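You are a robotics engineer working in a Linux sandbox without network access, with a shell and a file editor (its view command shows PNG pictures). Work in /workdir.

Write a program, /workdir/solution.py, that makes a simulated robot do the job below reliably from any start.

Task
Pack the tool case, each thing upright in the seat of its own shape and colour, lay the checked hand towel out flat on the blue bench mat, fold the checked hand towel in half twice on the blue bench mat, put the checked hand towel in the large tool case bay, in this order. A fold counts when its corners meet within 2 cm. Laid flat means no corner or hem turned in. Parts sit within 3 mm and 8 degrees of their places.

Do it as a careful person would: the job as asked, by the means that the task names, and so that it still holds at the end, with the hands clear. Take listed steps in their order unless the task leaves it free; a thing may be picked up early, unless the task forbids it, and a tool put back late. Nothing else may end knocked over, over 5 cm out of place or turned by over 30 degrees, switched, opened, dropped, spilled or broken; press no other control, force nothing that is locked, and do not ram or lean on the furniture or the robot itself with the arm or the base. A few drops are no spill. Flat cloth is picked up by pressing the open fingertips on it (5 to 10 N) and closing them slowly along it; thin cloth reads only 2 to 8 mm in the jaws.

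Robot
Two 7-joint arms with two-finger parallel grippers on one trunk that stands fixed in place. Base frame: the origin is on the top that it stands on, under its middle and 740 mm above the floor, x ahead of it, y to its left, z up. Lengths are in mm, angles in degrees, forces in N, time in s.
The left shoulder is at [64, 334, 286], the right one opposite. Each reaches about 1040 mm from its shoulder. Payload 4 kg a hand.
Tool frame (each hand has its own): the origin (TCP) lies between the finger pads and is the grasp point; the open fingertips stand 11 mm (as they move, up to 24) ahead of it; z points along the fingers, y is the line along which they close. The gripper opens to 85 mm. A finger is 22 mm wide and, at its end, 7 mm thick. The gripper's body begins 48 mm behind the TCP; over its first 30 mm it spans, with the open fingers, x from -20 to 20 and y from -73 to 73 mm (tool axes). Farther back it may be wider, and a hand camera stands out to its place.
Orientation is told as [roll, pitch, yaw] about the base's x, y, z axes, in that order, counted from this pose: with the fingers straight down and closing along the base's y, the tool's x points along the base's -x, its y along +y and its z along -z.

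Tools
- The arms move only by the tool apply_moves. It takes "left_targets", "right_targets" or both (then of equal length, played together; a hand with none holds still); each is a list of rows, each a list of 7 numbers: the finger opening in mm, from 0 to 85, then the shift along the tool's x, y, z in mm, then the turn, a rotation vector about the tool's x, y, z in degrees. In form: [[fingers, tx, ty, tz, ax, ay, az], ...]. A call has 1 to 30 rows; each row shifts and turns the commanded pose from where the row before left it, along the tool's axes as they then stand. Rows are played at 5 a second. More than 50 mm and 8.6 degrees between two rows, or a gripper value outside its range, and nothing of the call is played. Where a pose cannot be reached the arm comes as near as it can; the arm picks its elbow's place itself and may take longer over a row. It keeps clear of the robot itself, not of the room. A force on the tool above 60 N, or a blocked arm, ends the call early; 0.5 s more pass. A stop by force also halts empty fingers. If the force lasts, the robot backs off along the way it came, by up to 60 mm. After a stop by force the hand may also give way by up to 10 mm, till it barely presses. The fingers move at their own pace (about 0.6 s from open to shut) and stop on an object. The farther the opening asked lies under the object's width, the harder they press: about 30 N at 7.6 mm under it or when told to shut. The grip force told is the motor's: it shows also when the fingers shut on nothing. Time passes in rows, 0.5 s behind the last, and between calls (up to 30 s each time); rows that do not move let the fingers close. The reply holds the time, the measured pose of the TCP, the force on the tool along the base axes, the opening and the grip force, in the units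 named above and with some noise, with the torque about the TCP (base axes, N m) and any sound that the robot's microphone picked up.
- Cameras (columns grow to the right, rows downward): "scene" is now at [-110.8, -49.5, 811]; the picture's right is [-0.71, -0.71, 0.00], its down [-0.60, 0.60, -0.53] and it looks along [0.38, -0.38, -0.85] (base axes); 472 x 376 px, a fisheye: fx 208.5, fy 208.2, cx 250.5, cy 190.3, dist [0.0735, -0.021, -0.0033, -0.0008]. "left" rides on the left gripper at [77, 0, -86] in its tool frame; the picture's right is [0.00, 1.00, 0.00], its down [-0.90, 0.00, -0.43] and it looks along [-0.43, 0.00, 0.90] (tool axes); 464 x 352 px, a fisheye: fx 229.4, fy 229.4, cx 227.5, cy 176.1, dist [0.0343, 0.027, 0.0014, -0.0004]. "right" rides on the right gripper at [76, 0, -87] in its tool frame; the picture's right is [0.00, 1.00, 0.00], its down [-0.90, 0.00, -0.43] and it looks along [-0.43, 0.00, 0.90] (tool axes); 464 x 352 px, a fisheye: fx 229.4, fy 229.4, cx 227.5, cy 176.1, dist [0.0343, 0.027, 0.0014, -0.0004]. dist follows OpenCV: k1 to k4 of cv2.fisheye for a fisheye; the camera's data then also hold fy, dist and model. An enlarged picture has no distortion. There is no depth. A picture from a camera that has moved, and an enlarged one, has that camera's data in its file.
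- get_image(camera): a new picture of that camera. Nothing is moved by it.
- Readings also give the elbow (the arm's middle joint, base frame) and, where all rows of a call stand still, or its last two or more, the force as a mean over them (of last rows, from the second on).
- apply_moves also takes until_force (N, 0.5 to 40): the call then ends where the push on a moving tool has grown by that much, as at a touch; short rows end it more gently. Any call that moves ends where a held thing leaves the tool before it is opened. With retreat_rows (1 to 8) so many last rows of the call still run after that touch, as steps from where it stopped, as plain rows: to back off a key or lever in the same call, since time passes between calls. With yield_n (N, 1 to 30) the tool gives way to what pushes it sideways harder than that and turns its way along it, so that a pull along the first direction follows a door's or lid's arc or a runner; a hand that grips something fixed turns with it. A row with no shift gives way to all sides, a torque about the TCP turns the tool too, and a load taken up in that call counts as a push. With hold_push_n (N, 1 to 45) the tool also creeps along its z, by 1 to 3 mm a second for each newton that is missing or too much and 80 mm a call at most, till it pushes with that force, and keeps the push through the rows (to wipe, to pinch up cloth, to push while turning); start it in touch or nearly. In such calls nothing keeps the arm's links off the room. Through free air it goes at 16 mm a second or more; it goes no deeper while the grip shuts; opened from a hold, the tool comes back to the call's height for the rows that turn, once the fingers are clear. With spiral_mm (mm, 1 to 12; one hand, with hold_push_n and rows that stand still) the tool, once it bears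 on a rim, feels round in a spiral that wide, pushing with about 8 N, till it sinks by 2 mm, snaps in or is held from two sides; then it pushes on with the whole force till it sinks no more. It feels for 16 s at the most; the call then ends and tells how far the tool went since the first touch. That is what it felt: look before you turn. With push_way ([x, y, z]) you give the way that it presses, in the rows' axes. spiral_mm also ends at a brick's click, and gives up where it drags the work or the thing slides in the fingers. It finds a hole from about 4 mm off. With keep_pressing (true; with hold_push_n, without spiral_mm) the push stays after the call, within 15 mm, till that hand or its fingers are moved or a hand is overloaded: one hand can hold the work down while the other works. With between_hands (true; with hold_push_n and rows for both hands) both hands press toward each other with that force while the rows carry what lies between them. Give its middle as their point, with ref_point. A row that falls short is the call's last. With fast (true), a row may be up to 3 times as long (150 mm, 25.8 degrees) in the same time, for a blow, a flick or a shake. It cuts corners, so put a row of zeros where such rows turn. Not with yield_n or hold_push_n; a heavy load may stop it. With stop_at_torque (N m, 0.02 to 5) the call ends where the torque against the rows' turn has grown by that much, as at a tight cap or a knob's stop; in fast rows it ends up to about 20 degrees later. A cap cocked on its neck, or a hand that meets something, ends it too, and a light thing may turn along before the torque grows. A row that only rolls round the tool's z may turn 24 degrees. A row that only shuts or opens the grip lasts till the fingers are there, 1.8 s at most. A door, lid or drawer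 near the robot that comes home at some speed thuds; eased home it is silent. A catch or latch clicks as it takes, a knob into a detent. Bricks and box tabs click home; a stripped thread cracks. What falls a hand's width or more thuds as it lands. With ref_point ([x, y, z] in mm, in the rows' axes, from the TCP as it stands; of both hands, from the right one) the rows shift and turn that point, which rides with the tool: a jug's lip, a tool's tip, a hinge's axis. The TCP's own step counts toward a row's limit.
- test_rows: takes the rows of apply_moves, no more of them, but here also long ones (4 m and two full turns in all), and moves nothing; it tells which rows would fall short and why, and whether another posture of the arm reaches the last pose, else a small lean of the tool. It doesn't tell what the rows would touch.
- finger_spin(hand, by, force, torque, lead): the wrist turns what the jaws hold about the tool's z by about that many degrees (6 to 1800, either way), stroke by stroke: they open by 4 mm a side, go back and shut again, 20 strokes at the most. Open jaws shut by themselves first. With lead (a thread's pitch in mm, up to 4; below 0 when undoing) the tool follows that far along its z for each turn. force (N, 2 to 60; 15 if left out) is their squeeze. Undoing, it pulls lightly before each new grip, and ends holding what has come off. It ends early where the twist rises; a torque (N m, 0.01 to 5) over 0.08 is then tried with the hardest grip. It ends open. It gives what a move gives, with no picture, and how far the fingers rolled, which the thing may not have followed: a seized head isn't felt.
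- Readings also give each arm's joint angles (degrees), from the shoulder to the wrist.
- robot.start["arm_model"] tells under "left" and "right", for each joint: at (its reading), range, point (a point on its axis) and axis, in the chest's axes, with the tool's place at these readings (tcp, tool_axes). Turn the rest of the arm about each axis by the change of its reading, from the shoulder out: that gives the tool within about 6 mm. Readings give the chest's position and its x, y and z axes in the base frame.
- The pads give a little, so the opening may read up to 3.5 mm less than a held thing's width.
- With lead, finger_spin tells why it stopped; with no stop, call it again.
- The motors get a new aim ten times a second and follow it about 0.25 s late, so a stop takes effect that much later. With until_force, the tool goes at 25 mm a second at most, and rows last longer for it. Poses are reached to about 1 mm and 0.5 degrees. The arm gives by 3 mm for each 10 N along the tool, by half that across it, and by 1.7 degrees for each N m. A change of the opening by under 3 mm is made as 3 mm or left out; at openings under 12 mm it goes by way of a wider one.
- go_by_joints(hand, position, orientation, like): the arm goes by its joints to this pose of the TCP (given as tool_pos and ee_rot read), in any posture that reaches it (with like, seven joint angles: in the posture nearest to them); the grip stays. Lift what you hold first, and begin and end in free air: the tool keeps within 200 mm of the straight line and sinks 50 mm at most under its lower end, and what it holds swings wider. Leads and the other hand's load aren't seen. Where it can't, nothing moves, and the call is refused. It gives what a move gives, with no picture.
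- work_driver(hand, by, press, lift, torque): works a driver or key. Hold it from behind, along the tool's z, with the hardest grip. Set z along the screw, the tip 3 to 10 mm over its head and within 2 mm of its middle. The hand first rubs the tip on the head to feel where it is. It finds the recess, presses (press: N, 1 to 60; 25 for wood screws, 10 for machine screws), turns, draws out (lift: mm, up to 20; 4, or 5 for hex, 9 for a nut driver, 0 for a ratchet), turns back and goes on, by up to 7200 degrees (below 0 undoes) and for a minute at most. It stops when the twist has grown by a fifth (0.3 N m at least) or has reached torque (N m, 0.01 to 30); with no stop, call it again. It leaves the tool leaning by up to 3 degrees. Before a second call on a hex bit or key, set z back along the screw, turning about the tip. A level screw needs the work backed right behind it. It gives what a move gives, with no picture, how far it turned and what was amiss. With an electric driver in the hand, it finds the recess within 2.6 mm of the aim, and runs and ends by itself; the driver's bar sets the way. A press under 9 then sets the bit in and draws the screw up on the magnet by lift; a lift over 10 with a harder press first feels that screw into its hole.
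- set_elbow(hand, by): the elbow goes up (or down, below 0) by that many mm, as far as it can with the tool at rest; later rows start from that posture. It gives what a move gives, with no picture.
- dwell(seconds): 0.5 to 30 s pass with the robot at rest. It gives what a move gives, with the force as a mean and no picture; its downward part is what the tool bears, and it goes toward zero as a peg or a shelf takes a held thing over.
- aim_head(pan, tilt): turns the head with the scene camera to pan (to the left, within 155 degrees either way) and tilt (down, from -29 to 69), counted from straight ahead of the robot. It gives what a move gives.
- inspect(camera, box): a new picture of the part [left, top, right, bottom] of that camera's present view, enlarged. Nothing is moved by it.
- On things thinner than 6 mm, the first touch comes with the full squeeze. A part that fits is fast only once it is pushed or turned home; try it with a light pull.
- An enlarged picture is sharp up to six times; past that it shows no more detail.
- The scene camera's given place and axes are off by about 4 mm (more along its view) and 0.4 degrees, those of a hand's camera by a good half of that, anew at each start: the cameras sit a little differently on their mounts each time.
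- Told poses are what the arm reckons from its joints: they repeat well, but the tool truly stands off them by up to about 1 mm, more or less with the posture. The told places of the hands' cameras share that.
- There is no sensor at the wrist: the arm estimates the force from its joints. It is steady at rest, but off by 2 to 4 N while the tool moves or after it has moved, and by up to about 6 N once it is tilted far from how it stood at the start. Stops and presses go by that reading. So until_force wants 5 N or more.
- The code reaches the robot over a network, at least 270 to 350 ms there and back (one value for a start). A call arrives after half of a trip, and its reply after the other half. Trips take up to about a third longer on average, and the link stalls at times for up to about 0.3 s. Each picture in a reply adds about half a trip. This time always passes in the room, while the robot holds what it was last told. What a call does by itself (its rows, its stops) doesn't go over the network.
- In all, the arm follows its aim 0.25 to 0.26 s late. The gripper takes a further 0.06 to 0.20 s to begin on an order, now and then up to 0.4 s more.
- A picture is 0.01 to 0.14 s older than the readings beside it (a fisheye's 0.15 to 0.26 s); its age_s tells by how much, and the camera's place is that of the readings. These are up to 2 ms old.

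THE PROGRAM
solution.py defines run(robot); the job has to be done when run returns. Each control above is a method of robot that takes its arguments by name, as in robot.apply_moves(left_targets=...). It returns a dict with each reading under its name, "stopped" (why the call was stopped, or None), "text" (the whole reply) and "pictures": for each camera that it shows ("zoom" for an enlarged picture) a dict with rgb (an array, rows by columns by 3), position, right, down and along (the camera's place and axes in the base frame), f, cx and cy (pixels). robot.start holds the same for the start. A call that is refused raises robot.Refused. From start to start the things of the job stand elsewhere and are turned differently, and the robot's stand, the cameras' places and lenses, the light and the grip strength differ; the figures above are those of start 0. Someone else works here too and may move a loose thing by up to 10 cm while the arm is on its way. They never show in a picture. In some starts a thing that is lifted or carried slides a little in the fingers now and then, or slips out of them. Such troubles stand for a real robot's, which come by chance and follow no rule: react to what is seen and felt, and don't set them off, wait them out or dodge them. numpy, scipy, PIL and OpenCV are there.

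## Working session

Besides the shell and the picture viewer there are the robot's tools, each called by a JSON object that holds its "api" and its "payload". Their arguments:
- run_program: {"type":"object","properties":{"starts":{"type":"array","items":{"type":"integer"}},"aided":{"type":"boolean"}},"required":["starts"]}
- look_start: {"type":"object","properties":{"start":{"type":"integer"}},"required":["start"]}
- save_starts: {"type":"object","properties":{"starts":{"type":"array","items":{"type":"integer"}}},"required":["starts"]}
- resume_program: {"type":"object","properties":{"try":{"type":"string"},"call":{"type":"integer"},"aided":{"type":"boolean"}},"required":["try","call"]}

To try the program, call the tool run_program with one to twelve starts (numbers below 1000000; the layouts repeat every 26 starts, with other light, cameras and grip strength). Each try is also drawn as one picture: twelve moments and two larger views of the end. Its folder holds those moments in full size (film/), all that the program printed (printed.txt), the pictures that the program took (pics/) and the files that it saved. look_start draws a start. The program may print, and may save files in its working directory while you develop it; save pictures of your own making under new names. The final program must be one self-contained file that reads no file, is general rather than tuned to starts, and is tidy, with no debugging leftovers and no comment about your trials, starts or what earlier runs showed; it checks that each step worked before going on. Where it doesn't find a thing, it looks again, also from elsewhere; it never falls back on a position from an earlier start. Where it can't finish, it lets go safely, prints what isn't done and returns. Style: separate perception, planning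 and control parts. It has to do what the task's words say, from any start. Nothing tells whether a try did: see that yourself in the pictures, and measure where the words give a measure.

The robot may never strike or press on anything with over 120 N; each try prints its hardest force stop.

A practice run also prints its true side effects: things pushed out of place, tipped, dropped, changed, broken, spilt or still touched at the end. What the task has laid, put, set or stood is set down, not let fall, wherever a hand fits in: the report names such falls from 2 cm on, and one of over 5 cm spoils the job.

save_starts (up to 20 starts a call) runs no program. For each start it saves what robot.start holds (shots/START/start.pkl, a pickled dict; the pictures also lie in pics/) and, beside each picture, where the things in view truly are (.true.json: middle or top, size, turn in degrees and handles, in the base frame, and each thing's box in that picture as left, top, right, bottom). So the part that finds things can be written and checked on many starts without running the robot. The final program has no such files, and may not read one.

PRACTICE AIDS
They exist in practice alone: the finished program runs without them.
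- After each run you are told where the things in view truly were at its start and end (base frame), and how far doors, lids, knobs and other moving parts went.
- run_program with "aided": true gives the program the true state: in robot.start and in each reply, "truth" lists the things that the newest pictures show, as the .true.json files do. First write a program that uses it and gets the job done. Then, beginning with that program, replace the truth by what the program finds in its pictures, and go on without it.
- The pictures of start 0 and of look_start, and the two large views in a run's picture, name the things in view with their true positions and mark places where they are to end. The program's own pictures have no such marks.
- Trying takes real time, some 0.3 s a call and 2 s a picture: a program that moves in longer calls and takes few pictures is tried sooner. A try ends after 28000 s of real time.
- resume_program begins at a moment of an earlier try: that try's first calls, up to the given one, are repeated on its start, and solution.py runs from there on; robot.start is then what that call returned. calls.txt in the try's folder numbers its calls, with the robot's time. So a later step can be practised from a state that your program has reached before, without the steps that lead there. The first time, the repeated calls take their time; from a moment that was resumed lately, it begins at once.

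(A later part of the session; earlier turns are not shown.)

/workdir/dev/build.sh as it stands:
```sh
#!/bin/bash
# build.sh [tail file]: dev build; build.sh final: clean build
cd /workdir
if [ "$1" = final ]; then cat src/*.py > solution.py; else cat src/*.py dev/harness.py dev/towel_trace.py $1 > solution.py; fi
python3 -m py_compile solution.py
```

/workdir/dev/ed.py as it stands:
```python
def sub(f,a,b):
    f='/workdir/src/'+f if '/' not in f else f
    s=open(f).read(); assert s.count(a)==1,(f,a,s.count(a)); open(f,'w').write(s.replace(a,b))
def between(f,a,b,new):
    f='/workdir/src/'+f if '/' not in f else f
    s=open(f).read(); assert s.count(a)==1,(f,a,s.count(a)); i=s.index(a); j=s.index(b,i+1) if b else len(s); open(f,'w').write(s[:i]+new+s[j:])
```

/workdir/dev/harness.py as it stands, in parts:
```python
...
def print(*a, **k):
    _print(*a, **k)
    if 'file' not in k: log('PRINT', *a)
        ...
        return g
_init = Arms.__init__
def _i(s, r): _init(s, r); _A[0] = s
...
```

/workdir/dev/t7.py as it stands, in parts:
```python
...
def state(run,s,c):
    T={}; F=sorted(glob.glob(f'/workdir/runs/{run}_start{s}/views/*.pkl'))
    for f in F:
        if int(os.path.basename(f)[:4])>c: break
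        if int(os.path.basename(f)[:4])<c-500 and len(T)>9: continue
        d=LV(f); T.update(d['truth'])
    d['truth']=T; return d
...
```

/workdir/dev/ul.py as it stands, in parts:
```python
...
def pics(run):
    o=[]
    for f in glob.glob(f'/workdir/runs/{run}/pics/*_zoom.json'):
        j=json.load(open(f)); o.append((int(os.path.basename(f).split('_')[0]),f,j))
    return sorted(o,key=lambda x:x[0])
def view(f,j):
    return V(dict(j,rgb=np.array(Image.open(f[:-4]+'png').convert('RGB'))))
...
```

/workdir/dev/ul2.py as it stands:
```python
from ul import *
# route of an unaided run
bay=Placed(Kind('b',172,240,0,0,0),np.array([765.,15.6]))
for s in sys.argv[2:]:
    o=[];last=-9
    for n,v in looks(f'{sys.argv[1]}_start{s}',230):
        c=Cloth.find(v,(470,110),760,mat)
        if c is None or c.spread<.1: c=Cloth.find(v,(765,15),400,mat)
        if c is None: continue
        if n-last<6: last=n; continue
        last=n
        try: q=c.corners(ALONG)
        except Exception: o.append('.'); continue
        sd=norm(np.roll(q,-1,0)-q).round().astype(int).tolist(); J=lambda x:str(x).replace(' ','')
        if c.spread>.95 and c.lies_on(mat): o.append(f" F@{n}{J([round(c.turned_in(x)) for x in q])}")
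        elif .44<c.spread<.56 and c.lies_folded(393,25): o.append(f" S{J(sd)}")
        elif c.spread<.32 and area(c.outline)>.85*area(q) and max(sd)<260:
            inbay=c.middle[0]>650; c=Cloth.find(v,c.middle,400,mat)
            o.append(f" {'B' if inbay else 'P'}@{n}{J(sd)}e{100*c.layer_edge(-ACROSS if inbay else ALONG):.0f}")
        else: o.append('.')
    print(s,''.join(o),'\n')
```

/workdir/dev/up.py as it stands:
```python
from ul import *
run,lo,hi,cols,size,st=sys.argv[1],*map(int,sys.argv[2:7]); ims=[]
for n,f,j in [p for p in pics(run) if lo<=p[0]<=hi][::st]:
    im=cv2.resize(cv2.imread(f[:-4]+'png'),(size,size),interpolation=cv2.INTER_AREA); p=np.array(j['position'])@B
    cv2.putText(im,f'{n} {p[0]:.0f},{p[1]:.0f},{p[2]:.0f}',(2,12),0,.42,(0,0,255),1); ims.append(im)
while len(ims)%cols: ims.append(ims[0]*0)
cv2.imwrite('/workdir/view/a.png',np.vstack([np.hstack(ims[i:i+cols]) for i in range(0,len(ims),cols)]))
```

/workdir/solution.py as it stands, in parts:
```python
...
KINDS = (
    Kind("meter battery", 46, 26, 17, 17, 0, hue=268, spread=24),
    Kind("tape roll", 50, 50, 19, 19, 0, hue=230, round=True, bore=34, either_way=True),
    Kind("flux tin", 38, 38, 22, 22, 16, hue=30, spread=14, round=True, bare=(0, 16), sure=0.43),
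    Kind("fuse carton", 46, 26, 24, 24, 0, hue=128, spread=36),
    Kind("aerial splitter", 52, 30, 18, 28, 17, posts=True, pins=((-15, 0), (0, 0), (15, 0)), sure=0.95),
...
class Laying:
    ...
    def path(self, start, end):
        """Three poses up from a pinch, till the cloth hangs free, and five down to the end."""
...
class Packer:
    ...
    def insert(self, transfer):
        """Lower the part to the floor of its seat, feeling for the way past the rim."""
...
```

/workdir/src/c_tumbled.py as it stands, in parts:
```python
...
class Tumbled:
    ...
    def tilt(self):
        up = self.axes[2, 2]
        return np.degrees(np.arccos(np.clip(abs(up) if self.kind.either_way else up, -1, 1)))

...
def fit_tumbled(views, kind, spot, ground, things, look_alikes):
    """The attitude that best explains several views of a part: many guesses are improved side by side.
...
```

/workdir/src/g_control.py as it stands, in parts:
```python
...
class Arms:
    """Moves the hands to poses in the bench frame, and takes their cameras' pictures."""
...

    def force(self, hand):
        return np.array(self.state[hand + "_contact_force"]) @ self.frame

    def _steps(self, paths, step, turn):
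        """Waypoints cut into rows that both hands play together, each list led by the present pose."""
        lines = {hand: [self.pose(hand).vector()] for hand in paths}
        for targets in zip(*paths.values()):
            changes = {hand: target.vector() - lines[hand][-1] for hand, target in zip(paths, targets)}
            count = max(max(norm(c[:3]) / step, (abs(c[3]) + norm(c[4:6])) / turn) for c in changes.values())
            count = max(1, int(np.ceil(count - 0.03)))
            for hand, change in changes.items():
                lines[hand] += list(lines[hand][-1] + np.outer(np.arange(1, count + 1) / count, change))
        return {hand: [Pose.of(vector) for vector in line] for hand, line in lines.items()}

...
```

```bash
cd /workdir && python3 - <<'EOF'
import sys; sys.path.insert(0,'/workdir/dev')
from ed import *
between('c_tumbled.py',"    for kept, shift, fine in ((120","        best = np.argsort(-scores)[:kept]",'''    coarse_rounds = ((120, 6), (80, 4), (60, 3), (40, 3))
    fine_rounds = ((30, 2), (20, 2), (12, 1.5), (8, 1), (6, 1), (4, 0.6), (4, 0.4))
    for kept, shift in coarse_rounds + fine_rounds:
        fine = (kept, shift) in fine_rounds
''')
EOF
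dev/build.sh final; cp -r src old_src_124; cd dev; python3 - <<'EOF'
from ul import *
P={n:view(f,j) for n,f,j in pics('123_start307') if 236<n<262}
t=fit_tumbled(list(P.values()),KINDS[6],np.array([550.,45]),(3,5),[],[]); print(t.middle,t.tilt(),t.score)
EOF
python3 - <<'EOF'
import ast,builtins
src=open('/workdir/solution.py').read(); T=ast.parse(src)
defs=[n.name for n in ast.walk(T) if isinstance(n,(ast.FunctionDef,ast.ClassDef))]
import re
print([d for d in defs if len(re.findall(r'\b'+d+r'\b',src))<2])
names={n.id for n in ast.walk(T) if isinstance(n,ast.Name) and isinstance(n.ctx,ast.Load)}
bound={n.id for n in ast.walk(T) if isinstance(n,ast.Name) and isinstance(n.ctx,ast.Store)}|set(defs)|{a.arg for a in ast.walk(T) if isinstance(a,ast.arg)}|{(a.asname or a.name) for a in ast.walk(T) if isinstance(a,ast.alias)}|set(dir(builtins))|{h.name for h in ast.walk(T) if isinstance(h,ast.ExceptHandler)}
print(names-bound, {n.id for n in ast.walk(T) if isinstance(n,ast.Name) and isinstance(n.ctx,ast.Store)}-names)
print(re.findall(r'.*(?:slack|attempts|find_case_again|sits_in).*',src))
EOF
```

```text
[553.9   45.89  18.35] 0.13128200411651572 1.8865277052272724
['force']
set() {'pins', 'brush', 'trailing', 'foot', 'coloured_from', 'STEPS', 'either_way', 'LOOSE_CORNERS', 'posts', '_', 'drag', 'bore', 'MOST_MOVES'}
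['def sits_in(view, seat, within):', '    def lies_stowed(self, bay, slack):', '        return max(right, left) < TOWEL_LENGTH / 2 + 10 + slack and astray < 8.3 + slack', '    def find_case_again(self, empty):', '        self.bench.find_case_again(self.unpacked())', '        if not sits_in(view, place, 3.5):', '                doubtful = [seat for seat in doubtful if not sits_in(view, seat, 6.0)]', '        self.bench.find_case_again(self.packer.unpacked())', '    def shows(self, cloth, steps, slack):', '            return cloth.lies_stowed(self.bench.case.bay(), slack)', '            return (cloth.lies_folded(TOWEL_LENGTH / 2, np.add([8.0, 11.5], slack))', '                    and cloth.layer_edge(ALONG) < 9 + slack)', '            return cloth.lies_folded(TOWEL_LENGTH, 11.5 + slack)', '        return cloth.lies_flat(slack + (10.5 if steps == 1 and self.moves < 12 else 13.0))', '        slack = (max(0, self.moves - 22) / 12) ** 2', '        self.done = next((steps for steps in (hoped, self.done, 1) if steps and self.shows(cloth, steps, slack)), 0)']
```

```bash
cd /workdir && python3 - <<'EOF'
import sys; sys.path.insert(0,'/workdir/dev')
from ed import *
between('g_control.py',"    def force(self, hand):","    def _steps(",'')
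s=open('/workdir/dev/harness.py').read()
open('/workdir/dev/harness.py','w').write(s.replace("_init = Arms.__init__","Arms.force = lambda s, h: np.array(s.state[h + '_contact_force']) @ s.frame\n_init = Arms.__init__"))
EOF
dev/build.sh final; rm -rf old_src_124; cp -r src old_src_124; grep -c "\.force(" solution.py
```

```text
0
```

{"api": "run_program", "payload": {"starts": [313,314,315,316,317,318,319,320,321,322,323,324]}}

```text
start 313: the program ran to its end; ended at 3036 s after 1509 calls; force stops 0; side effects: none; picture: runs/124_start313/film.png
truly, at the start (base frame, mm): solder reel middle [183.0, -431.0, 15.0], turned -160.0 degrees; signal finder middle [272.0, -546.0, 17.0], turned 46.0 degrees; flux tin middle [234.0, -493.0, 11.0], turned 138.0 degrees; aerial splitter middle [394.0, -630.0, 14.0], turned 12.0 degrees; fuse carton middle [331.0, -584.0, 12.0], turned 70.0 degrees; tape roll middle [454.0, -687.0, 10.0], turned -71.0 degrees; meter battery middle [506.0, -786.0, 9.0], turned 42.0 degrees; power adaptor middle [582.0, -822.0, 23.0], turned 143.0 degrees; checked hand towel middle [736.0, -272.0, 18.0], its own corners [[732.0, -341.0, 1.0], [607.0, -272.0, 2.0], [673.0, -214.0, 22.0], [892.0, -256.0, 25.0]], 31% lying open; blue bench mat top [332.0, -269.0, 3.0], turned -45.0 degrees; large tool case bay top [552.0, -530.0, 5.0], turned -45.0 degrees; tool case middle [605.0, -583.0, 18.0], turned -45.0 degrees
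truly, at the end (base frame, mm): solder reel middle [631.0, -739.0, 20.0], turned -70.0 degrees; signal finder middle [704.0, -575.0, 22.0], turned 135.0 degrees; flux tin middle [665.0, -705.0, 16.0], turned -102.0 degrees; aerial splitter middle [658.0, -614.0, 19.0], turned -45.0 degrees; fuse carton middle [757.0, -619.0, 17.0], turned -45.0 degrees; tape roll middle [704.0, -660.0, 15.0], turned -72.0 degrees; meter battery middle [624.0, -646.0, 14.0], turned -44.0 degrees; power adaptor middle [589.0, -684.0, 28.0], turned 135.0 degrees; checked hand towel middle [549.0, -527.0, 10.0], its own corners [[439.0, -547.0, 6.0], [440.0, -543.0, 7.0], [437.0, -540.0, 18.0], [446.0, -541.0, 16.0]], 26% lying open; blue bench mat top [332.0, -269.0, 3.0], turned -45.0 degrees; large tool case bay top [552.0, -530.0, 5.0], turned -45.0 degrees; tool case middle [605.0, -583.0, 18.0], turned -45.0 degrees
aerial splitter: it didn't go into its seat
signal finder: a move was stopped: stopped in row 4 (right hand): the held thing left the tool; the commanded pose is now the measured one
towel, to be laid flat: the fingers hold no cloth
towel, to be laid flat: the fingers hold no cloth
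The case is packed, and the folded towel lies in its bay.

start 314: the program ran to its end; ended at 866 s after 450 calls; force stops 0; side effects: none; picture: runs/124_start314/film.png
truly, at the start (base frame, mm): solder reel middle [227.0, -470.0, 15.0], turned -146.0 degrees; signal finder middle [272.0, -550.0, 17.0], turned 72.0 degrees; flux tin middle [182.0, -400.0, 11.0], turned -103.0 degrees; aerial splitter middle [335.0, -629.0, 14.0], turned -76.0 degrees; fuse carton middle [445.0, -650.0, 12.0], turned -127.0 degrees; tape roll middle [431.0, -732.0, 10.0], turned -99.0 degrees; meter battery middle [526.0, -777.0, 9.0], turned -133.0 degrees; power adaptor middle [566.0, -833.0, 23.0], turned -47.0 degrees; checked hand towel middle [669.0, -272.0, 19.0], its own corners [[649.0, -323.0, 1.0], [561.0, -227.0, 2.0], [594.0, -211.0, 1.0], [771.0, -286.0, 1.0]], 21% lying open; blue bench mat top [332.0, -269.0, 3.0], turned -45.0 degrees; large tool case bay top [552.0, -530.0, 5.0], turned -45.0 degrees
truly, at the end (base frame, mm): solder reel middle [631.0, -738.0, 20.0], turned 124.0 degrees; signal finder middle [704.0, -576.0, 22.0], turned 135.0 degrees; flux tin middle [665.0, -704.0, 16.0], turned -13.0 degrees; aerial splitter middle [659.0, -614.0, 19.0], turned -45.0 degrees; fuse carton middle [757.0, -620.0, 17.0], turned -45.0 degrees; tape roll middle [706.0, -660.0, 15.0], turned -99.0 degrees; meter battery middle [624.0, -647.0, 14.0], turned -45.0 degrees; power adaptor middle [589.0, -684.0, 28.0], turned -45.0 degrees; checked hand towel middle [548.0, -525.0, 9.0], its own corners [[443.0, -539.0, 24.0], [442.0, -545.0, 23.0], [433.0, -535.0, 10.0], [434.0, -543.0, 6.0]], 26% lying open; blue bench mat top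 [332.0, -269.0, 3.0], turned -45.0 degrees; large tool case bay top [552.0, -530.0, 5.0], turned -45.0 degrees; tool case middle [605.0, -583.0, 18.0], turned -45.0 degrees
The case is packed, and the folded towel lies in its bay.

start 315: the program ran to its end; ended at 679 s after 380 calls; force stops 0; side effects: none; picture: runs/124_start315/film.png
truly, at the start (base frame, mm): solder reel middle [172.0, -413.0, 15.0], turned -13.0 degrees; signal finder middle [259.0, -521.0, 17.0], turned 127.0 degrees; flux tin middle [306.0, -597.0, 11.0], turned 53.0 degrees; aerial splitter middle [379.0, -615.0, 14.0], turned -105.0 degrees; fuse carton middle [410.0, -684.0, 12.0], turned -62.0 degrees; tape roll middle [449.0, -745.0, 10.0], turned -56.0 degrees; meter battery middle [540.0, -761.0, 9.0], turned 41.0 degrees; power adaptor middle [590.0, -827.0, 23.0], turned 50.0 degrees; checked hand towel middle [703.0, -238.0, 23.0], its own corners [[706.0, -314.0, 1.0], [574.0, -245.0, 2.0], [639.0, -192.0, 8.0], [803.0, -220.0, 1.0]], 23% lying open; blue bench mat top [332.0, -269.0, 3.0], turned -45.0 degrees; large tool case bay top [552.0, -530.0, 5.0], turned -45.0 degrees; tool case middle [605.0, -583.0, 18.0], turned -45.0 degrees
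truly, at the end (base frame, mm): solder reel middle [631.0, -738.0, 20.0], turned 32.0 degrees; signal finder middle [705.0, -574.0, 22.0], turned 135.0 degrees; flux tin middle [665.0, -704.0, 16.0], turned 54.0 degrees; aerial splitter middle [659.0, -614.0, 19.0], turned -44.0 degrees; fuse carton middle [757.0, -619.0, 17.0], turned -45.0 degrees; tape roll middle [705.0, -660.0, 15.0], turned -57.0 degrees; meter battery middle [624.0, -645.0, 14.0], turned -45.0 degrees; power adaptor middle [590.0, -684.0, 28.0], turned 135.0 degrees; checked hand towel middle [545.0, -526.0, 12.0], its own corners [[430.0, -545.0, 6.0], [436.0, -536.0, 7.0], [436.0, -530.0, 13.0], [436.0, -531.0, 14.0]], 25% lying open; blue bench mat top [332.0, -269.0, 3.0], turned -45.0 degrees; large tool case bay top [552.0, -530.0, 5.0], turned -45.0 degrees; tool case middle [605.0, -583.0, 18.0], turned -45.0 degrees
The case is packed, and the folded towel lies in its bay.

start 316: the program ran to its end; ended at 4370 s after 2488 calls; force stops 0; side effects: none; picture: runs/124_start316/film.png
truly, at the start (base frame, mm): solder reel middle [238.0, -555.0, 15.0], turned 25.0 degrees; signal finder middle [226.0, -458.0, 17.0], turned 139.0 degrees; flux tin middle [379.0, -594.0, 11.0], turned 162.0 degrees; aerial splitter middle [161.0, -483.0, 14.0], turned 138.0 degrees; fuse carton middle [413.0, -667.0, 12.0], turned 30.0 degrees; tape roll middle [446.0, -738.0, 10.0], turned -50.0 degrees; meter battery middle [519.0, -757.0, 9.0], turned 53.0 degrees; power adaptor middle [572.0, -847.0, 23.0], turned 123.0 degrees; checked hand towel middle [736.0, -211.0, 25.0], its own corners [[736.0, -272.0, 1.0], [607.0, -192.0, 2.0], [699.0, -164.0, 23.0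], [861.0, -226.0, 52.0]], 21% lying open; blue bench mat top [332.0, -269.0, 3.0], turned -45.0 degrees; large tool case bay top [552.0, -530.0, 5.0], turned -45.0 degrees
truly, at the end (base frame, mm): solder reel middle [629.0, -739.0, 20.0], turned 25.0 degrees; signal finder middle [705.0, -575.0, 22.0], turned -45.0 degrees; flux tin middle [664.0, -705.0, 16.0], turned 166.0 degrees; aerial splitter middle [118.0, -408.0, 14.0], turned 128.0 degrees; fuse carton middle [757.0, -620.0, 17.0], turned -45.0 degrees; tape roll middle [705.0, -661.0, 15.0], turned -50.0 degrees; meter battery middle [624.0, -647.0, 14.0], turned 135.0 degrees; power adaptor middle [588.0, -685.0, 28.0], turned 135.0 degrees; checked hand towel middle [549.0, -524.0, 10.0], its own corners [[437.0, -529.0, 6.0], [439.0, -533.0, 8.0], [436.0, -536.0, 9.0], [442.0, -542.0, 11.0]], 25% lying open; blue bench mat top [332.0, -269.0, 3.0], turned -45.0 degrees; large tool case bay top [552.0, -530.0, 5.0], turned -45.0 degrees; tool case middle [605.0, -583.0, 18.0], turned -45.0 degrees
aerial splitter: no grip is in reach
aerial splitter: the fingers did not close on it as they should
aerial splitter: it is not to be seen
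aerial splitter: it is not to be seen
aerial splitter: it is not to be seen
aerial splitter: it is not to be seen
Not done: the aerial splitter is not packed.

start 317: the program ran to its end; ended at 1120 s after 570 calls; force stops 0; side effects: none; picture: runs/124_start317/film.png
truly, at the start (base frame, mm): solder reel middle [184.0, -495.0, 15.0], turned 69.0 degrees; signal finder middle [256.0, -540.0, 17.0], turned 43.0 degrees; flux tin middle [287.0, -605.0, 11.0], turned -20.0 degrees; aerial splitter middle [351.0, -658.0, 14.0], turned 45.0 degrees; fuse carton middle [383.0, -687.0, 12.0], turned 138.0 degrees; tape roll middle [455.0, -695.0, 10.0], turned -132.0 degrees; meter battery middle [491.0, -750.0, 9.0], turned 70.0 degrees; power adaptor middle [558.0, -808.0, 23.0], turned 44.0 degrees; checked hand towel middle [696.0, -190.0, 22.0], its own corners [[689.0, -255.0, 1.0], [564.0, -183.0, 2.0], [660.0, -127.0, 1.0], [811.0, -204.0, 1.0]], 27% lying open; blue bench mat top [332.0, -269.0, 3.0], turned -45.0 degrees; large tool case bay top [552.0, -530.0, 5.0], turned -45.0 degrees; tool case middle [605.0, -583.0, 18.0], turned -45.0 degrees
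truly, at the end (base frame, mm): solder reel middle [631.0, -739.0, 20.0], turned -21.0 degrees; signal finder middle [704.0, -575.0, 22.0], turned -45.0 degrees; flux tin middle [665.0, -705.0, 16.0], turned -19.0 degrees; aerial splitter middle [659.0, -615.0, 19.0], turned 135.0 degrees; fuse carton middle [758.0, -620.0, 17.0], turned 134.0 degrees; tape roll middle [706.0, -661.0, 15.0], turned -132.0 degrees; meter battery middle [625.0, -646.0, 14.0], turned 135.0 degrees; power adaptor middle [588.0, -684.0, 28.0], turned -45.0 degrees; checked hand towel middle [546.0, -524.0, 12.0], its own corners [[433.0, -533.0, 12.0], [438.0, -534.0, 13.0], [437.0, -539.0, 6.0], [440.0, -530.0, 6.0]], 24% lying open; blue bench mat top [332.0, -269.0, 3.0], turned -45.0 degrees; large tool case bay top [552.0, -530.0, 5.0], turned -45.0 degrees; tool case middle [605.0, -583.0, 18.0], turned -45.0 degrees
towel, to be laid flat: a move was stopped: stopped in row 4 (left hand): the held thing left the tool; the commanded pose is now the measured one
The case is packed, and the folded towel lies in its bay.

start 318: the program ran to its end; ended at 1515 s after 760 calls; force stops 0; side effects: none; picture: runs/124_start318/film.png
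truly, at the start (base frame, mm): solder reel middle [230.0, -521.0, 15.0], turned -146.0 degrees; signal finder middle [157.0, -435.0, 17.0], turned 116.0 degrees; flux tin middle [323.0, -541.0, 11.0], turned -148.0 degrees; aerial splitter middle [345.0, -647.0, 14.0], turned -172.0 degrees; fuse carton middle [433.0, -668.0, 12.0], turned -70.0 degrees; tape roll middle [268.0, -584.0, 10.0], turned 142.0 degrees; meter battery middle [470.0, -744.0, 9.0], turned 11.0 degrees; power adaptor middle [559.0, -823.0, 23.0], turned -30.0 degrees; checked hand towel middle [657.0, -214.0, 22.0], its own corners [[667.0, -289.0, 1.0], [530.0, -219.0, 2.0], [620.0, -153.0, 10.0], [711.0, -300.0, 17.0]], 25% lying open; blue bench mat top [332.0, -269.0, 3.0], turned -45.0 degrees; large tool case bay top [552.0, -530.0, 5.0], turned -45.0 degrees
truly, at the end (base frame, mm): solder reel middle [631.0, -739.0, 20.0], turned -177.0 degrees; signal finder middle [704.0, -575.0, 22.0], turned 135.0 degrees; flux tin middle [665.0, -705.0, 16.0], turned -148.0 degrees; aerial splitter middle [659.0, -614.0, 19.0], turned 135.0 degrees; fuse carton middle [757.0, -619.0, 17.0], turned -45.0 degrees; tape roll middle [706.0, -660.0, 15.0], turned 142.0 degrees; meter battery middle [624.0, -645.0, 14.0], turned -45.0 degrees; power adaptor middle [589.0, -683.0, 28.0], turned -45.0 degrees; checked hand towel middle [549.0, -523.0, 13.0], its own corners [[436.0, -536.0, 15.0], [438.0, -536.0, 13.0], [441.0, -530.0, 6.0], [445.0, -545.0, 6.0]], 24% lying open; blue bench mat top [332.0, -269.0, 3.0], turned -45.0 degrees; large tool case bay top [552.0, -530.0, 5.0], turned -45.0 degrees; tool case middle [605.0, -583.0, 18.0], turned -45.0 degrees
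The case is packed, and the folded towel lies in its bay.

start 319: the program ran to its end; ended at 1321 s after 691 calls; force stops 0; side effects: none; picture: runs/124_start319/film.png
truly, at the start (base frame, mm): solder reel middle [269.0, -480.0, 15.0], turned -136.0 degrees; signal finder middle [169.0, -443.0, 17.0], turned 62.0 degrees; flux tin middle [335.0, -571.0, 11.0], turned 112.0 degrees; aerial splitter middle [393.0, -614.0, 14.0], turned 162.0 degrees; fuse carton middle [249.0, -544.0, 12.0], turned 48.0 degrees; tape roll middle [420.0, -700.0, 10.0], turned -11.0 degrees; meter battery middle [503.0, -800.0, 9.0], turned 165.0 degrees; power adaptor middle [588.0, -827.0, 23.0], turned 51.0 degrees; checked hand towel middle [713.0, -225.0, 22.0], its own corners [[693.0, -289.0, 1.0], [576.0, -203.0, 2.0], [685.0, -142.0, 8.0], [827.0, -214.0, 1.0]], 27% lying open; blue bench mat top [332.0, -269.0, 3.0], turned -45.0 degrees; large tool case bay top [552.0, -530.0, 5.0], turned -45.0 degrees; tool case middle [605.0, -583.0, 18.0], turned -45.0 degrees
truly, at the end (base frame, mm): solder reel middle [631.0, -738.0, 20.0], turned 179.0 degrees; signal finder middle [705.0, -575.0, 22.0], turned -45.0 degrees; flux tin middle [664.0, -704.0, 16.0], turned 113.0 degrees; aerial splitter middle [660.0, -614.0, 19.0], turned 135.0 degrees; fuse carton middle [758.0, -619.0, 17.0], turned 135.0 degrees; tape roll middle [705.0, -661.0, 15.0], turned -11.0 degrees; meter battery middle [623.0, -646.0, 14.0], turned 136.0 degrees; power adaptor middle [589.0, -684.0, 28.0], turned 135.0 degrees; checked hand towel middle [553.0, -527.0, 11.0], its own corners [[445.0, -546.0, 6.0], [475.0, -537.0, 9.0], [441.0, -541.0, 22.0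], [445.0, -549.0, 25.0]], 24% lying open; blue bench mat top [332.0, -269.0, 3.0], turned -45.0 degrees; large tool case bay top [552.0, -530.0, 5.0], turned -45.0 degrees; tool case middle [605.0, -583.0, 18.0], turned -45.0 degrees
towel, to be laid flat: a move was stopped: stopped in row 30 (right hand): the held thing left the tool; the commanded pose is now the measured one
The case is packed, and the folded towel lies in its bay.

start 320: the program ran to its end; ended at 881 s after 458 calls; force stops 0; side effects: none; picture: runs/124_start320/film.png
truly, at the start (base frame, mm): solder reel middle [190.0, -445.0, 15.0], turned 143.0 degrees; signal finder middle [274.0, -539.0, 17.0], turned 69.0 degrees; flux tin middle [334.0, -586.0, 11.0], turned -45.0 degrees; aerial splitter middle [362.0, -643.0, 14.0], turned 67.0 degrees; fuse carton middle [427.0, -658.0, 12.0], turned -45.0 degrees; tape roll middle [467.0, -718.0, 10.0], turned -152.0 degrees; meter battery middle [534.0, -756.0, 9.0], turned 83.0 degrees; power adaptor middle [570.0, -815.0, 23.0], turned 37.0 degrees; checked hand towel middle [683.0, -213.0, 17.0], its own corners [[677.0, -291.0, 1.0], [551.0, -204.0, 2.0], [622.0, -147.0, 10.0], [797.0, -165.0, -3.0]], 30% lying open; blue bench mat top [332.0, -269.0, 3.0], turned -45.0 degrees; large tool case bay top [552.0, -530.0, 5.0], turned -45.0 degrees; tool case middle [605.0, -583.0, 18.0], turned -45.0 degrees
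truly, at the end (base frame, mm): solder reel middle [631.0, -740.0, 20.0], turned -143.0 degrees; signal finder middle [706.0, -576.0, 22.0], turned 135.0 degrees; flux tin middle [664.0, -705.0, 16.0], turned -45.0 degrees; aerial splitter middle [659.0, -614.0, 19.0], turned 135.0 degrees; fuse carton middle [757.0, -619.0, 17.0], turned -45.0 degrees; tape roll middle [705.0, -660.0, 15.0], turned -151.0 degrees; meter battery middle [624.0, -646.0, 14.0], turned 135.0 degrees; power adaptor middle [589.0, -684.0, 28.0], turned -44.0 degrees; checked hand towel middle [552.0, -526.0, 11.0], its own corners [[442.0, -543.0, 10.0], [445.0, -545.0, 6.0], [442.0, -549.0, 19.0], [443.0, -545.0, 18.0]], 24% lying open; blue bench mat top [332.0, -269.0, 3.0], turned -45.0 degrees; large tool case bay top [552.0, -530.0, 5.0], turned -45.0 degrees; tool case middle [605.0, -583.0, 18.0], turned -45.0 degrees
The case is packed, and the folded towel lies in its bay.

start 321: the program ran to its end; ended at 685 s after 363 calls; force stops 0; side effects: none; picture: runs/124_start321/film.png
truly, at the start (base frame, mm): solder reel middle [288.0, -554.0, 15.0], turned 153.0 degrees; signal finder middle [223.0, -499.0, 17.0], turned 45.0 degrees; flux tin middle [353.0, -568.0, 11.0], turned -50.0 degrees; aerial splitter middle [374.0, -643.0, 14.0], turned 58.0 degrees; fuse carton middle [423.0, -674.0, 12.0], turned -42.0 degrees; tape roll middle [443.0, -748.0, 10.0], turned -129.0 degrees; meter battery middle [543.0, -766.0, 9.0], turned -58.0 degrees; power adaptor middle [571.0, -840.0, 23.0], turned 57.0 degrees; checked hand towel middle [658.0, -225.0, 24.0], its own corners [[665.0, -280.0, 1.0], [540.0, -219.0, 2.0], [615.0, -164.0, 42.0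], [785.0, -229.0, 1.0]], 21% lying open; blue bench mat top [332.0, -269.0, 3.0], turned -45.0 degrees; large tool case bay top [552.0, -530.0, 5.0], turned -45.0 degrees; tool case middle [605.0, -583.0, 18.0], turned -45.0 degrees
truly, at the end (base frame, mm): solder reel middle [631.0, -739.0, 20.0], turned -162.0 degrees; signal finder middle [706.0, -575.0, 22.0], turned -45.0 degrees; flux tin middle [665.0, -704.0, 16.0], turned -50.0 degrees; aerial splitter middle [660.0, -614.0, 19.0], turned 135.0 degrees; fuse carton middle [756.0, -618.0, 17.0], turned -45.0 degrees; tape roll middle [704.0, -661.0, 15.0], turned -129.0 degrees; meter battery middle [625.0, -646.0, 14.0], turned -45.0 degrees; power adaptor middle [588.0, -684.0, 28.0], turned 135.0 degrees; checked hand towel middle [544.0, -531.0, 10.0], its own corners [[429.0, -547.0, 6.0], [432.0, -543.0, 7.0], [428.0, -541.0, 9.0], [435.0, -536.0, 11.0]], 26% lying open; blue bench mat top [332.0, -269.0, 3.0], turned -45.0 degrees; large tool case bay top [552.0, -530.0, 5.0], turned -45.0 degrees; tool case middle [605.0, -583.0, 18.0], turned -45.0 degrees
The case is packed, and the folded towel lies in its bay.

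start 322: the program ran to its end; ended at 718 s after 387 calls; force stops 0; side effects: none; picture: runs/124_start322/film.png
truly, at the start (base frame, mm): solder reel middle [204.0, -430.0, 15.0], turned 37.0 degrees; signal finder middle [255.0, -528.0, 17.0], turned 34.0 degrees; flux tin middle [347.0, -566.0, 11.0], turned -24.0 degrees; aerial splitter middle [331.0, -660.0, 14.0], turned -132.0 degrees; fuse carton middle [392.0, -722.0, 12.0], turned 119.0 degrees; tape roll middle [486.0, -718.0, 10.0], turned 55.0 degrees; meter battery middle [437.0, -632.0, 9.0], turned 139.0 degrees; power adaptor middle [558.0, -804.0, 23.0], turned 163.0 degrees; checked hand towel middle [674.0, -198.0, 19.0], its own corners [[642.0, -291.0, 3.0], [530.0, -177.0, 2.0], [631.0, -108.0, 1.0], [776.0, -199.0, 3.0]], 30% lying open; blue bench mat top [332.0, -269.0, 3.0], turned -45.0 degrees; large tool case bay top [552.0, -530.0, 5.0], turned -45.0 degrees; tool case middle [605.0, -583.0, 18.0], turned -45.0 degrees
truly, at the end (base frame, mm): solder reel middle [630.0, -740.0, 20.0], turned 96.0 degrees; signal finder middle [705.0, -576.0, 22.0], turned -45.0 degrees; flux tin middle [664.0, -704.0, 16.0], turned -24.0 degrees; aerial splitter middle [659.0, -614.0, 19.0], turned -45.0 degrees; fuse carton middle [757.0, -620.0, 17.0], turned 135.0 degrees; tape roll middle [704.0, -661.0, 15.0], turned 55.0 degrees; meter battery middle [623.0, -647.0, 14.0], turned 135.0 degrees; power adaptor middle [590.0, -685.0, 28.0], turned 135.0 degrees; checked hand towel middle [548.0, -529.0, 9.0], its own corners [[434.0, -542.0, 6.0], [436.0, -542.0, 8.0], [433.0, -537.0, 9.0], [439.0, -530.0, 12.0]], 26% lying open; blue bench mat top [332.0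, -269.0, 3.0], turned -45.0 degrees; large tool case bay top [552.0, -530.0, 5.0], turned -45.0 degrees; tool case middle [605.0, -583.0, 18.0], turned -45.0 degrees
towel, to be laid flat: the fingers hold no cloth
The case is packed, and the folded towel lies in its bay.

start 323: the program ran to its end; ended at 816 s after 433 calls; force stops 0; side effects: none; picture: runs/124_start323/film.png
truly, at the start (base frame, mm): solder reel middle [158.0, -398.0, 15.0], turned -87.0 degrees; signal finder middle [244.0, -496.0, 17.0], turned -146.0 degrees; flux tin middle [294.0, -593.0, 11.0], turned 87.0 degrees; aerial splitter middle [350.0, -663.0, 14.0], turned 175.0 degrees; fuse carton middle [446.0, -667.0, 12.0], turned -23.0 degrees; tape roll middle [405.0, -725.0, 10.0], turned 139.0 degrees; meter battery middle [503.0, -777.0, 9.0], turned 119.0 degrees; power adaptor middle [574.0, -813.0, 23.0], turned 135.0 degrees; checked hand towel middle [736.0, -216.0, 22.0], its own corners [[737.0, -274.0, 1.0], [608.0, -202.0, 2.0], [688.0, -162.0, 14.0], [854.0, -257.0, 23.0]], 22% lying open; blue bench mat top [332.0, -269.0, 3.0], turned -45.0 degrees; large tool case bay top [552.0, -530.0, 5.0], turned -45.0 degrees
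truly, at the end (base frame, mm): solder reel middle [629.0, -739.0, 20.0], turned -26.0 degrees; signal finder middle [704.0, -576.0, 22.0], turned -45.0 degrees; flux tin middle [663.0, -705.0, 16.0], turned 87.0 degrees; aerial splitter middle [658.0, -615.0, 19.0], turned 135.0 degrees; fuse carton middle [756.0, -620.0, 17.0], turned -45.0 degrees; tape roll middle [704.0, -660.0, 15.0], turned 136.0 degrees; meter battery middle [623.0, -646.0, 14.0], turned 135.0 degrees; power adaptor middle [588.0, -684.0, 28.0], turned 135.0 degrees; checked hand towel middle [543.0, -526.0, 13.0], its own corners [[434.0, -541.0, 8.0], [438.0, -541.0, 13.0], [431.0, -532.0, 16.0], [434.0, -538.0, 17.0]], 23% lying open; blue bench mat top [332.0, -269.0, 3.0], turned -45.0 degrees; large tool case bay top [551.0, -530.0, 5.0], turned -45.0 degrees; tool case middle [604.0, -583.0, 18.0], turned -45.0 degrees
towel, to be laid flat: the fingers hold no cloth
The case is packed, and the folded towel lies in its bay.

start 324: the program ran to its end; ended at 2488 s after 1253 calls; force stops 0; side effects: none; picture: runs/124_start324/film.png
truly, at the start (base frame, mm): solder reel middle [222.0, -487.0, 15.0], turned 125.0 degrees; signal finder middle [272.0, -537.0, 17.0], turned 30.0 degrees; flux tin middle [387.0, -606.0, 11.0], turned 24.0 degrees; aerial splitter middle [333.0, -652.0, 14.0], turned -1.0 degrees; fuse carton middle [408.0, -696.0, 12.0], turned -47.0 degrees; tape roll middle [448.0, -737.0, 10.0], turned -135.0 degrees; meter battery middle [540.0, -764.0, 9.0], turned 178.0 degrees; power adaptor middle [578.0, -858.0, 23.0], turned 77.0 degrees; checked hand towel middle [722.0, -271.0, 19.0], its own corners [[699.0, -346.0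, 1.0], [587.0, -257.0, 2.0], [680.0, -196.0, 10.0], [828.0, -266.0, 1.0]], 28% lying open; blue bench mat top [332.0, -269.0, 3.0], turned -45.0 degrees; large tool case bay top [552.0, -530.0, 5.0], turned -45.0 degrees
truly, at the end (base frame, mm): solder reel middle [630.0, -739.0, 20.0], turned 51.0 degrees; signal finder middle [704.0, -575.0, 22.0], turned -45.0 degrees; flux tin middle [664.0, -705.0, 16.0], turned 24.0 degrees; aerial splitter middle [660.0, -614.0, 19.0], turned -45.0 degrees; fuse carton middle [757.0, -618.0, 17.0], turned -45.0 degrees; tape roll middle [705.0, -660.0, 15.0], turned -135.0 degrees; meter battery middle [624.0, -645.0, 14.0], turned 135.0 degrees; power adaptor middle [589.0, -685.0, 28.0], turned 135.0 degrees; checked hand towel middle [557.0, -524.0, 12.0], its own corners [[454.0, -545.0, 36.0], [477.0, -547.0, 9.0], [442.0, -528.0, 8.0], [448.0, -540.0, 9.0]], 25% lying open; blue bench mat top [332.0, -269.0, 3.0], turned -45.0 degrees; large tool case bay top [552.0, -530.0, 5.0], turned -45.0 degrees; tool case middle [605.0, -583.0, 18.0], turned -45.0 degrees
towel, to be laid flat: the fingers hold no cloth
towel, to be laid flat: the fingers hold no cloth
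towel, to be laid flat: a move was stopped: stopped in row 4 (right hand): the held thing left the tool; the commanded pose is now the measured one
Not done: the towel may be only roughly laid flat; the towel may be only roughly smoothed; the towel may be only roughly folded twice; the towel may be only roughly put in the bay.
```

```bash
cd /workdir/dev; python3 up.py 124_start316 40 480 12 130 1; python3 ul2.py 124 313 314 315 317 318 319 320 321 322 323 324 | grep -v '^$'; cat ../src/e_righting.py | sed -n '60,135p'
```

```text
313  B@376[123,244,172,209]e1675..... S[382,146,383,158] F@530[5,6,4,5] S[394,132,390,134] P@590[202,155,199,149]e732..... F@707[4,7,2,5] F@721[3,8,4,5] S[393,137,390,137] P@765[199,141,199,136]e571 B@784[145,194,136,181]e702..... F@906[3,4,10,2] F@927[3,3,10,1] S[394,134,392,134] P@971[198,156,197,137]e576.... F@1069[6,7,0,2] F@1084[12,8,1,2] S[395,137,385,132] P@1134[190,160,202,127]e1016.... F@1233[1,2,5,4] S[389,138,388,134] P@1292[187,174,218,136]e1365... F@1367[4,6,3,11] S[392,133,385,137] P@1420[210,138,196,134]e1203.... F@1518[6,9,5,3] S[392,137,388,135] P@1570[197,140,198,134]e541 B@1589[137,191,131,190]e569 
314  B@258[137,197,128,154]e1821....... F@423[1,3,6,3] F@439[11,4,6,4] S[390,135,394,133] P@484[200,136,199,135]e514 B@503[145,193,132,192]e461 
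315  B@250[123,196,146,155]e1024.... F@355[6,3,3,4] F@365[7,3,4,3] S[397,135,393,140] P@410[199,138,199,137]e508 B@430[145,180,131,191]e553 
317  P@243[118,226,147,213]e887.... F@348[8,2,3,2] S[390,137,386,136] P@410[192,155,197,133]e1227...... F@557[3,2,7,6] S[392,134,387,137] P@610[198,143,198,133]e629 B@629[139,185,129,170]e547 
318  P@254[192,160,160,157]e2100...... F@404[6,1,6,3] S[395,135,393,137] P@459[206,139,199,137]e465........ F@628[3,0,3,7] F@643[2,1,3,7] S[391,137,394,137] P@694[198,176,200,135]e1161.. F@748[4,4,0,4] S[392,136,392,133] P@808[197,136,199,131]e462 B@826[131,191,135,184]e519 
319  B@264[129,238,143,222]e1076.... F@372[4,1,6,8] S[395,137,392,138] P@426[201,137,201,138]e484 B@445[145,191,124,206]e2304 P@464[111,191,203,196]e1779 B@487[121,119,121,239]e740........ F@676[4,5,5,3] F@690[5,6,5,2] S[399,134,393,138] P@735[199,137,199,136]e529 B@753[143,192,128,177]e536 
320  P@241[135,221,137,209]e1466........ F@440[3,2,4,4] S[394,137,392,137] P@495[199,139,199,135]e554 B@513[137,192,131,172]e547 
321  P@232[127,229,246,66]e2179.... F@337[7,3,3,7] S[393,136,390,138] P@393[199,137,199,137]e514 B@413[136,193,131,191]e564 
322  P@237[125,243,163,197]e1762.... F@352[1,3,5,5] F@373[7,3,3,4] S[396,134,391,139] P@419[201,139,201,136]e472 B@438[138,192,132,194]e556 
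323  B@243[128,204,119,202]e2500....... F@412[3,2,2,3] S[396,134,386,136] P@467[194,135,197,135]e568 B@486[147,179,130,158]e564 
324  B@239[142,240,145,189]e1971..... F@365[6,1,11,8].. F@430[8,15,8,7]....... F@600[3,0,1,1] F@615[7,1,1,3] S[401,136,394,137] P@660[197,143,200,135]e588 B@679[141,192,138,197]e1181.. F@741[5,4,7,2] F@761[3,2,5,2] S[406,140,389,136]....... F@947[6,1,5,8] S[403,134,391,139] P@1006[209,135,204,143]e910.. F@1067[9,19,6,5]. F@1111[2,1,25,7]. F@1146[1,1,21,3] F@1168[2,1,21,5]. F@1203[2,4,18,7] F@1223[12,8,19,6]. F@1258[7,6,17,6] S[402,137,395,136] P@1311[201,151,199,134]e666 B@1328[156,200,135,177]e690 
                    yield pose, width, cost + 4 * tight(min(gap, play), 6) ** 2


def rests(part, pick, spot):
    """The steady attitudes in which a part can be set on a spot from this grip, with level jaws."""
    across, fingers = (part.axes.T @ pick.axes())[:, 1:].T
    if not part.kind.round:
        ups = [sign * axis for axis in np.eye(3) for sign in (-1, 1) if abs(axis @ across) < 0.5]
    elif abs(across[2]) < 0.5:
        ups = [sign * axis for axis in (np.eye(3)[2], np.cross(across, np.eye(3)[2])) for sign in (-1, 1)]
    else:
        ups = [-fingers]
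    for up in ups:
        if up @ fingers < -0.5:
            axes = np.array([np.cross(across, up), across, up])
            yield Tumbled(part.kind, at_height(spot.at, spot.foot - (creases(part.kind)[0] @ up).min()), axes)


def work_left(part):
    """What it still takes to get a part upright from a steady attitude; tall ones may topple, too."""
    turns = round(part.tilt() / 90)
    ungrippable = part.kind.length > 70 and abs(part.axes[2, 1]) > 0.5
    return 10 * (turns + 1.5 * ungrippable) + part.middle[2] / 10


def rightings(part, spot, things, floors, reach):
    """Ways to bring a tumbled part to a free spot, and as near to upright as one grip allows; the best first."""
    def put_pose(pick, after):
        turn = after.axes @ part.axes.T
        return reach.unwound(Pose.by_axes(after.middle + turn @ (pick.at - part.middle), turn @ pick.axes(), pick.grip))

    rough = []
    for pick, width, cost in picks(part, things, floors, reach):
        for after in rests(part, pick, spot):
            put = put_pose(pick.but(grip=width), after)
            if floor_gap(put, floors) >= 1.5 and clearance(put, []) >= 0:
                rough.append(Righting(pick, width, put, after, cost + (norm(put.lean) / 45) ** 2 + work_left(after)))
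    found = []
    inward = unit(heading(reach.shoulder[:2] - spot.at))
    for way in sorted(rough, key=lambda way: way.cost)[:40]:
        for turn in range(0, 360, 30):
            after = replace(way.after, axes=about_z(turn) @ way.after.axes)
            put = put_pose(way.pick.but(grip=way.width - 10), after)
            cost = way.cost + arm_cost(reach, put) + abs(put.psi - way.pick.psi) / 200
            cost += 3 * max(0, after.axes[:2, 2] @ inward)
            if cost < np.inf and clearance(put.but(grip=way.width + 10), things) >= 0:
                found.append(replace(way, put=put, after=after, cost=cost))
    return sorted(found, key=lambda way: way.cost)


def righting_path(part, way, things):
    """From the grip straight up, over to the spot while the part turns, and down to just above it."""
    line = part.middle[:2] + np.outer(np.linspace(0, 1, 20), way.after.middle[:2] - part.middle[:2])
    below = [thing.foot + thing.kind.height for thing in things if thing.beyond(line).min() < 130]
    height = max(below + [MAT.height]) + 8 + np.hypot(part.kind.length, part.kind.height) / 2
    return [way.pick.but(grip=way.put.grip).shifted(z=max(height - part.middle[2], 10)),
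            way.put.shifted(z=height - way.after.middle[2]), way.put.shifted(z=10)]


def shoving(part, things, toward, reach):
    """For a part that leaves no room for the fingers: the closed hand on its top, and a shift that frees it."""
    points = part.points()

    def room(shift):
        gaps = [min(thing.beyond(points[:, :2] + share * shift).min() for thing in things) for share in (0.3, 1.0)]
        return min(gaps[0], 8) + min(gaps[1], 25) + shift @ unit(heading(toward - part.middle[:2])) / 15

    poses = [reach.eased(reach.unwound(Pose.by_tips(part.middle[:2], points[:, 2].max() + 4, psi)))
             for psi in np.arange(0.0, 360.0, 30.0)]
    return (min(poses, key=lambda pose: arm_cost(reach, pose) - min(clearance(pose, things), 10)),
            max(35 * unit(np.arange(0.0, 360.0, 30.0)), key=room))
```

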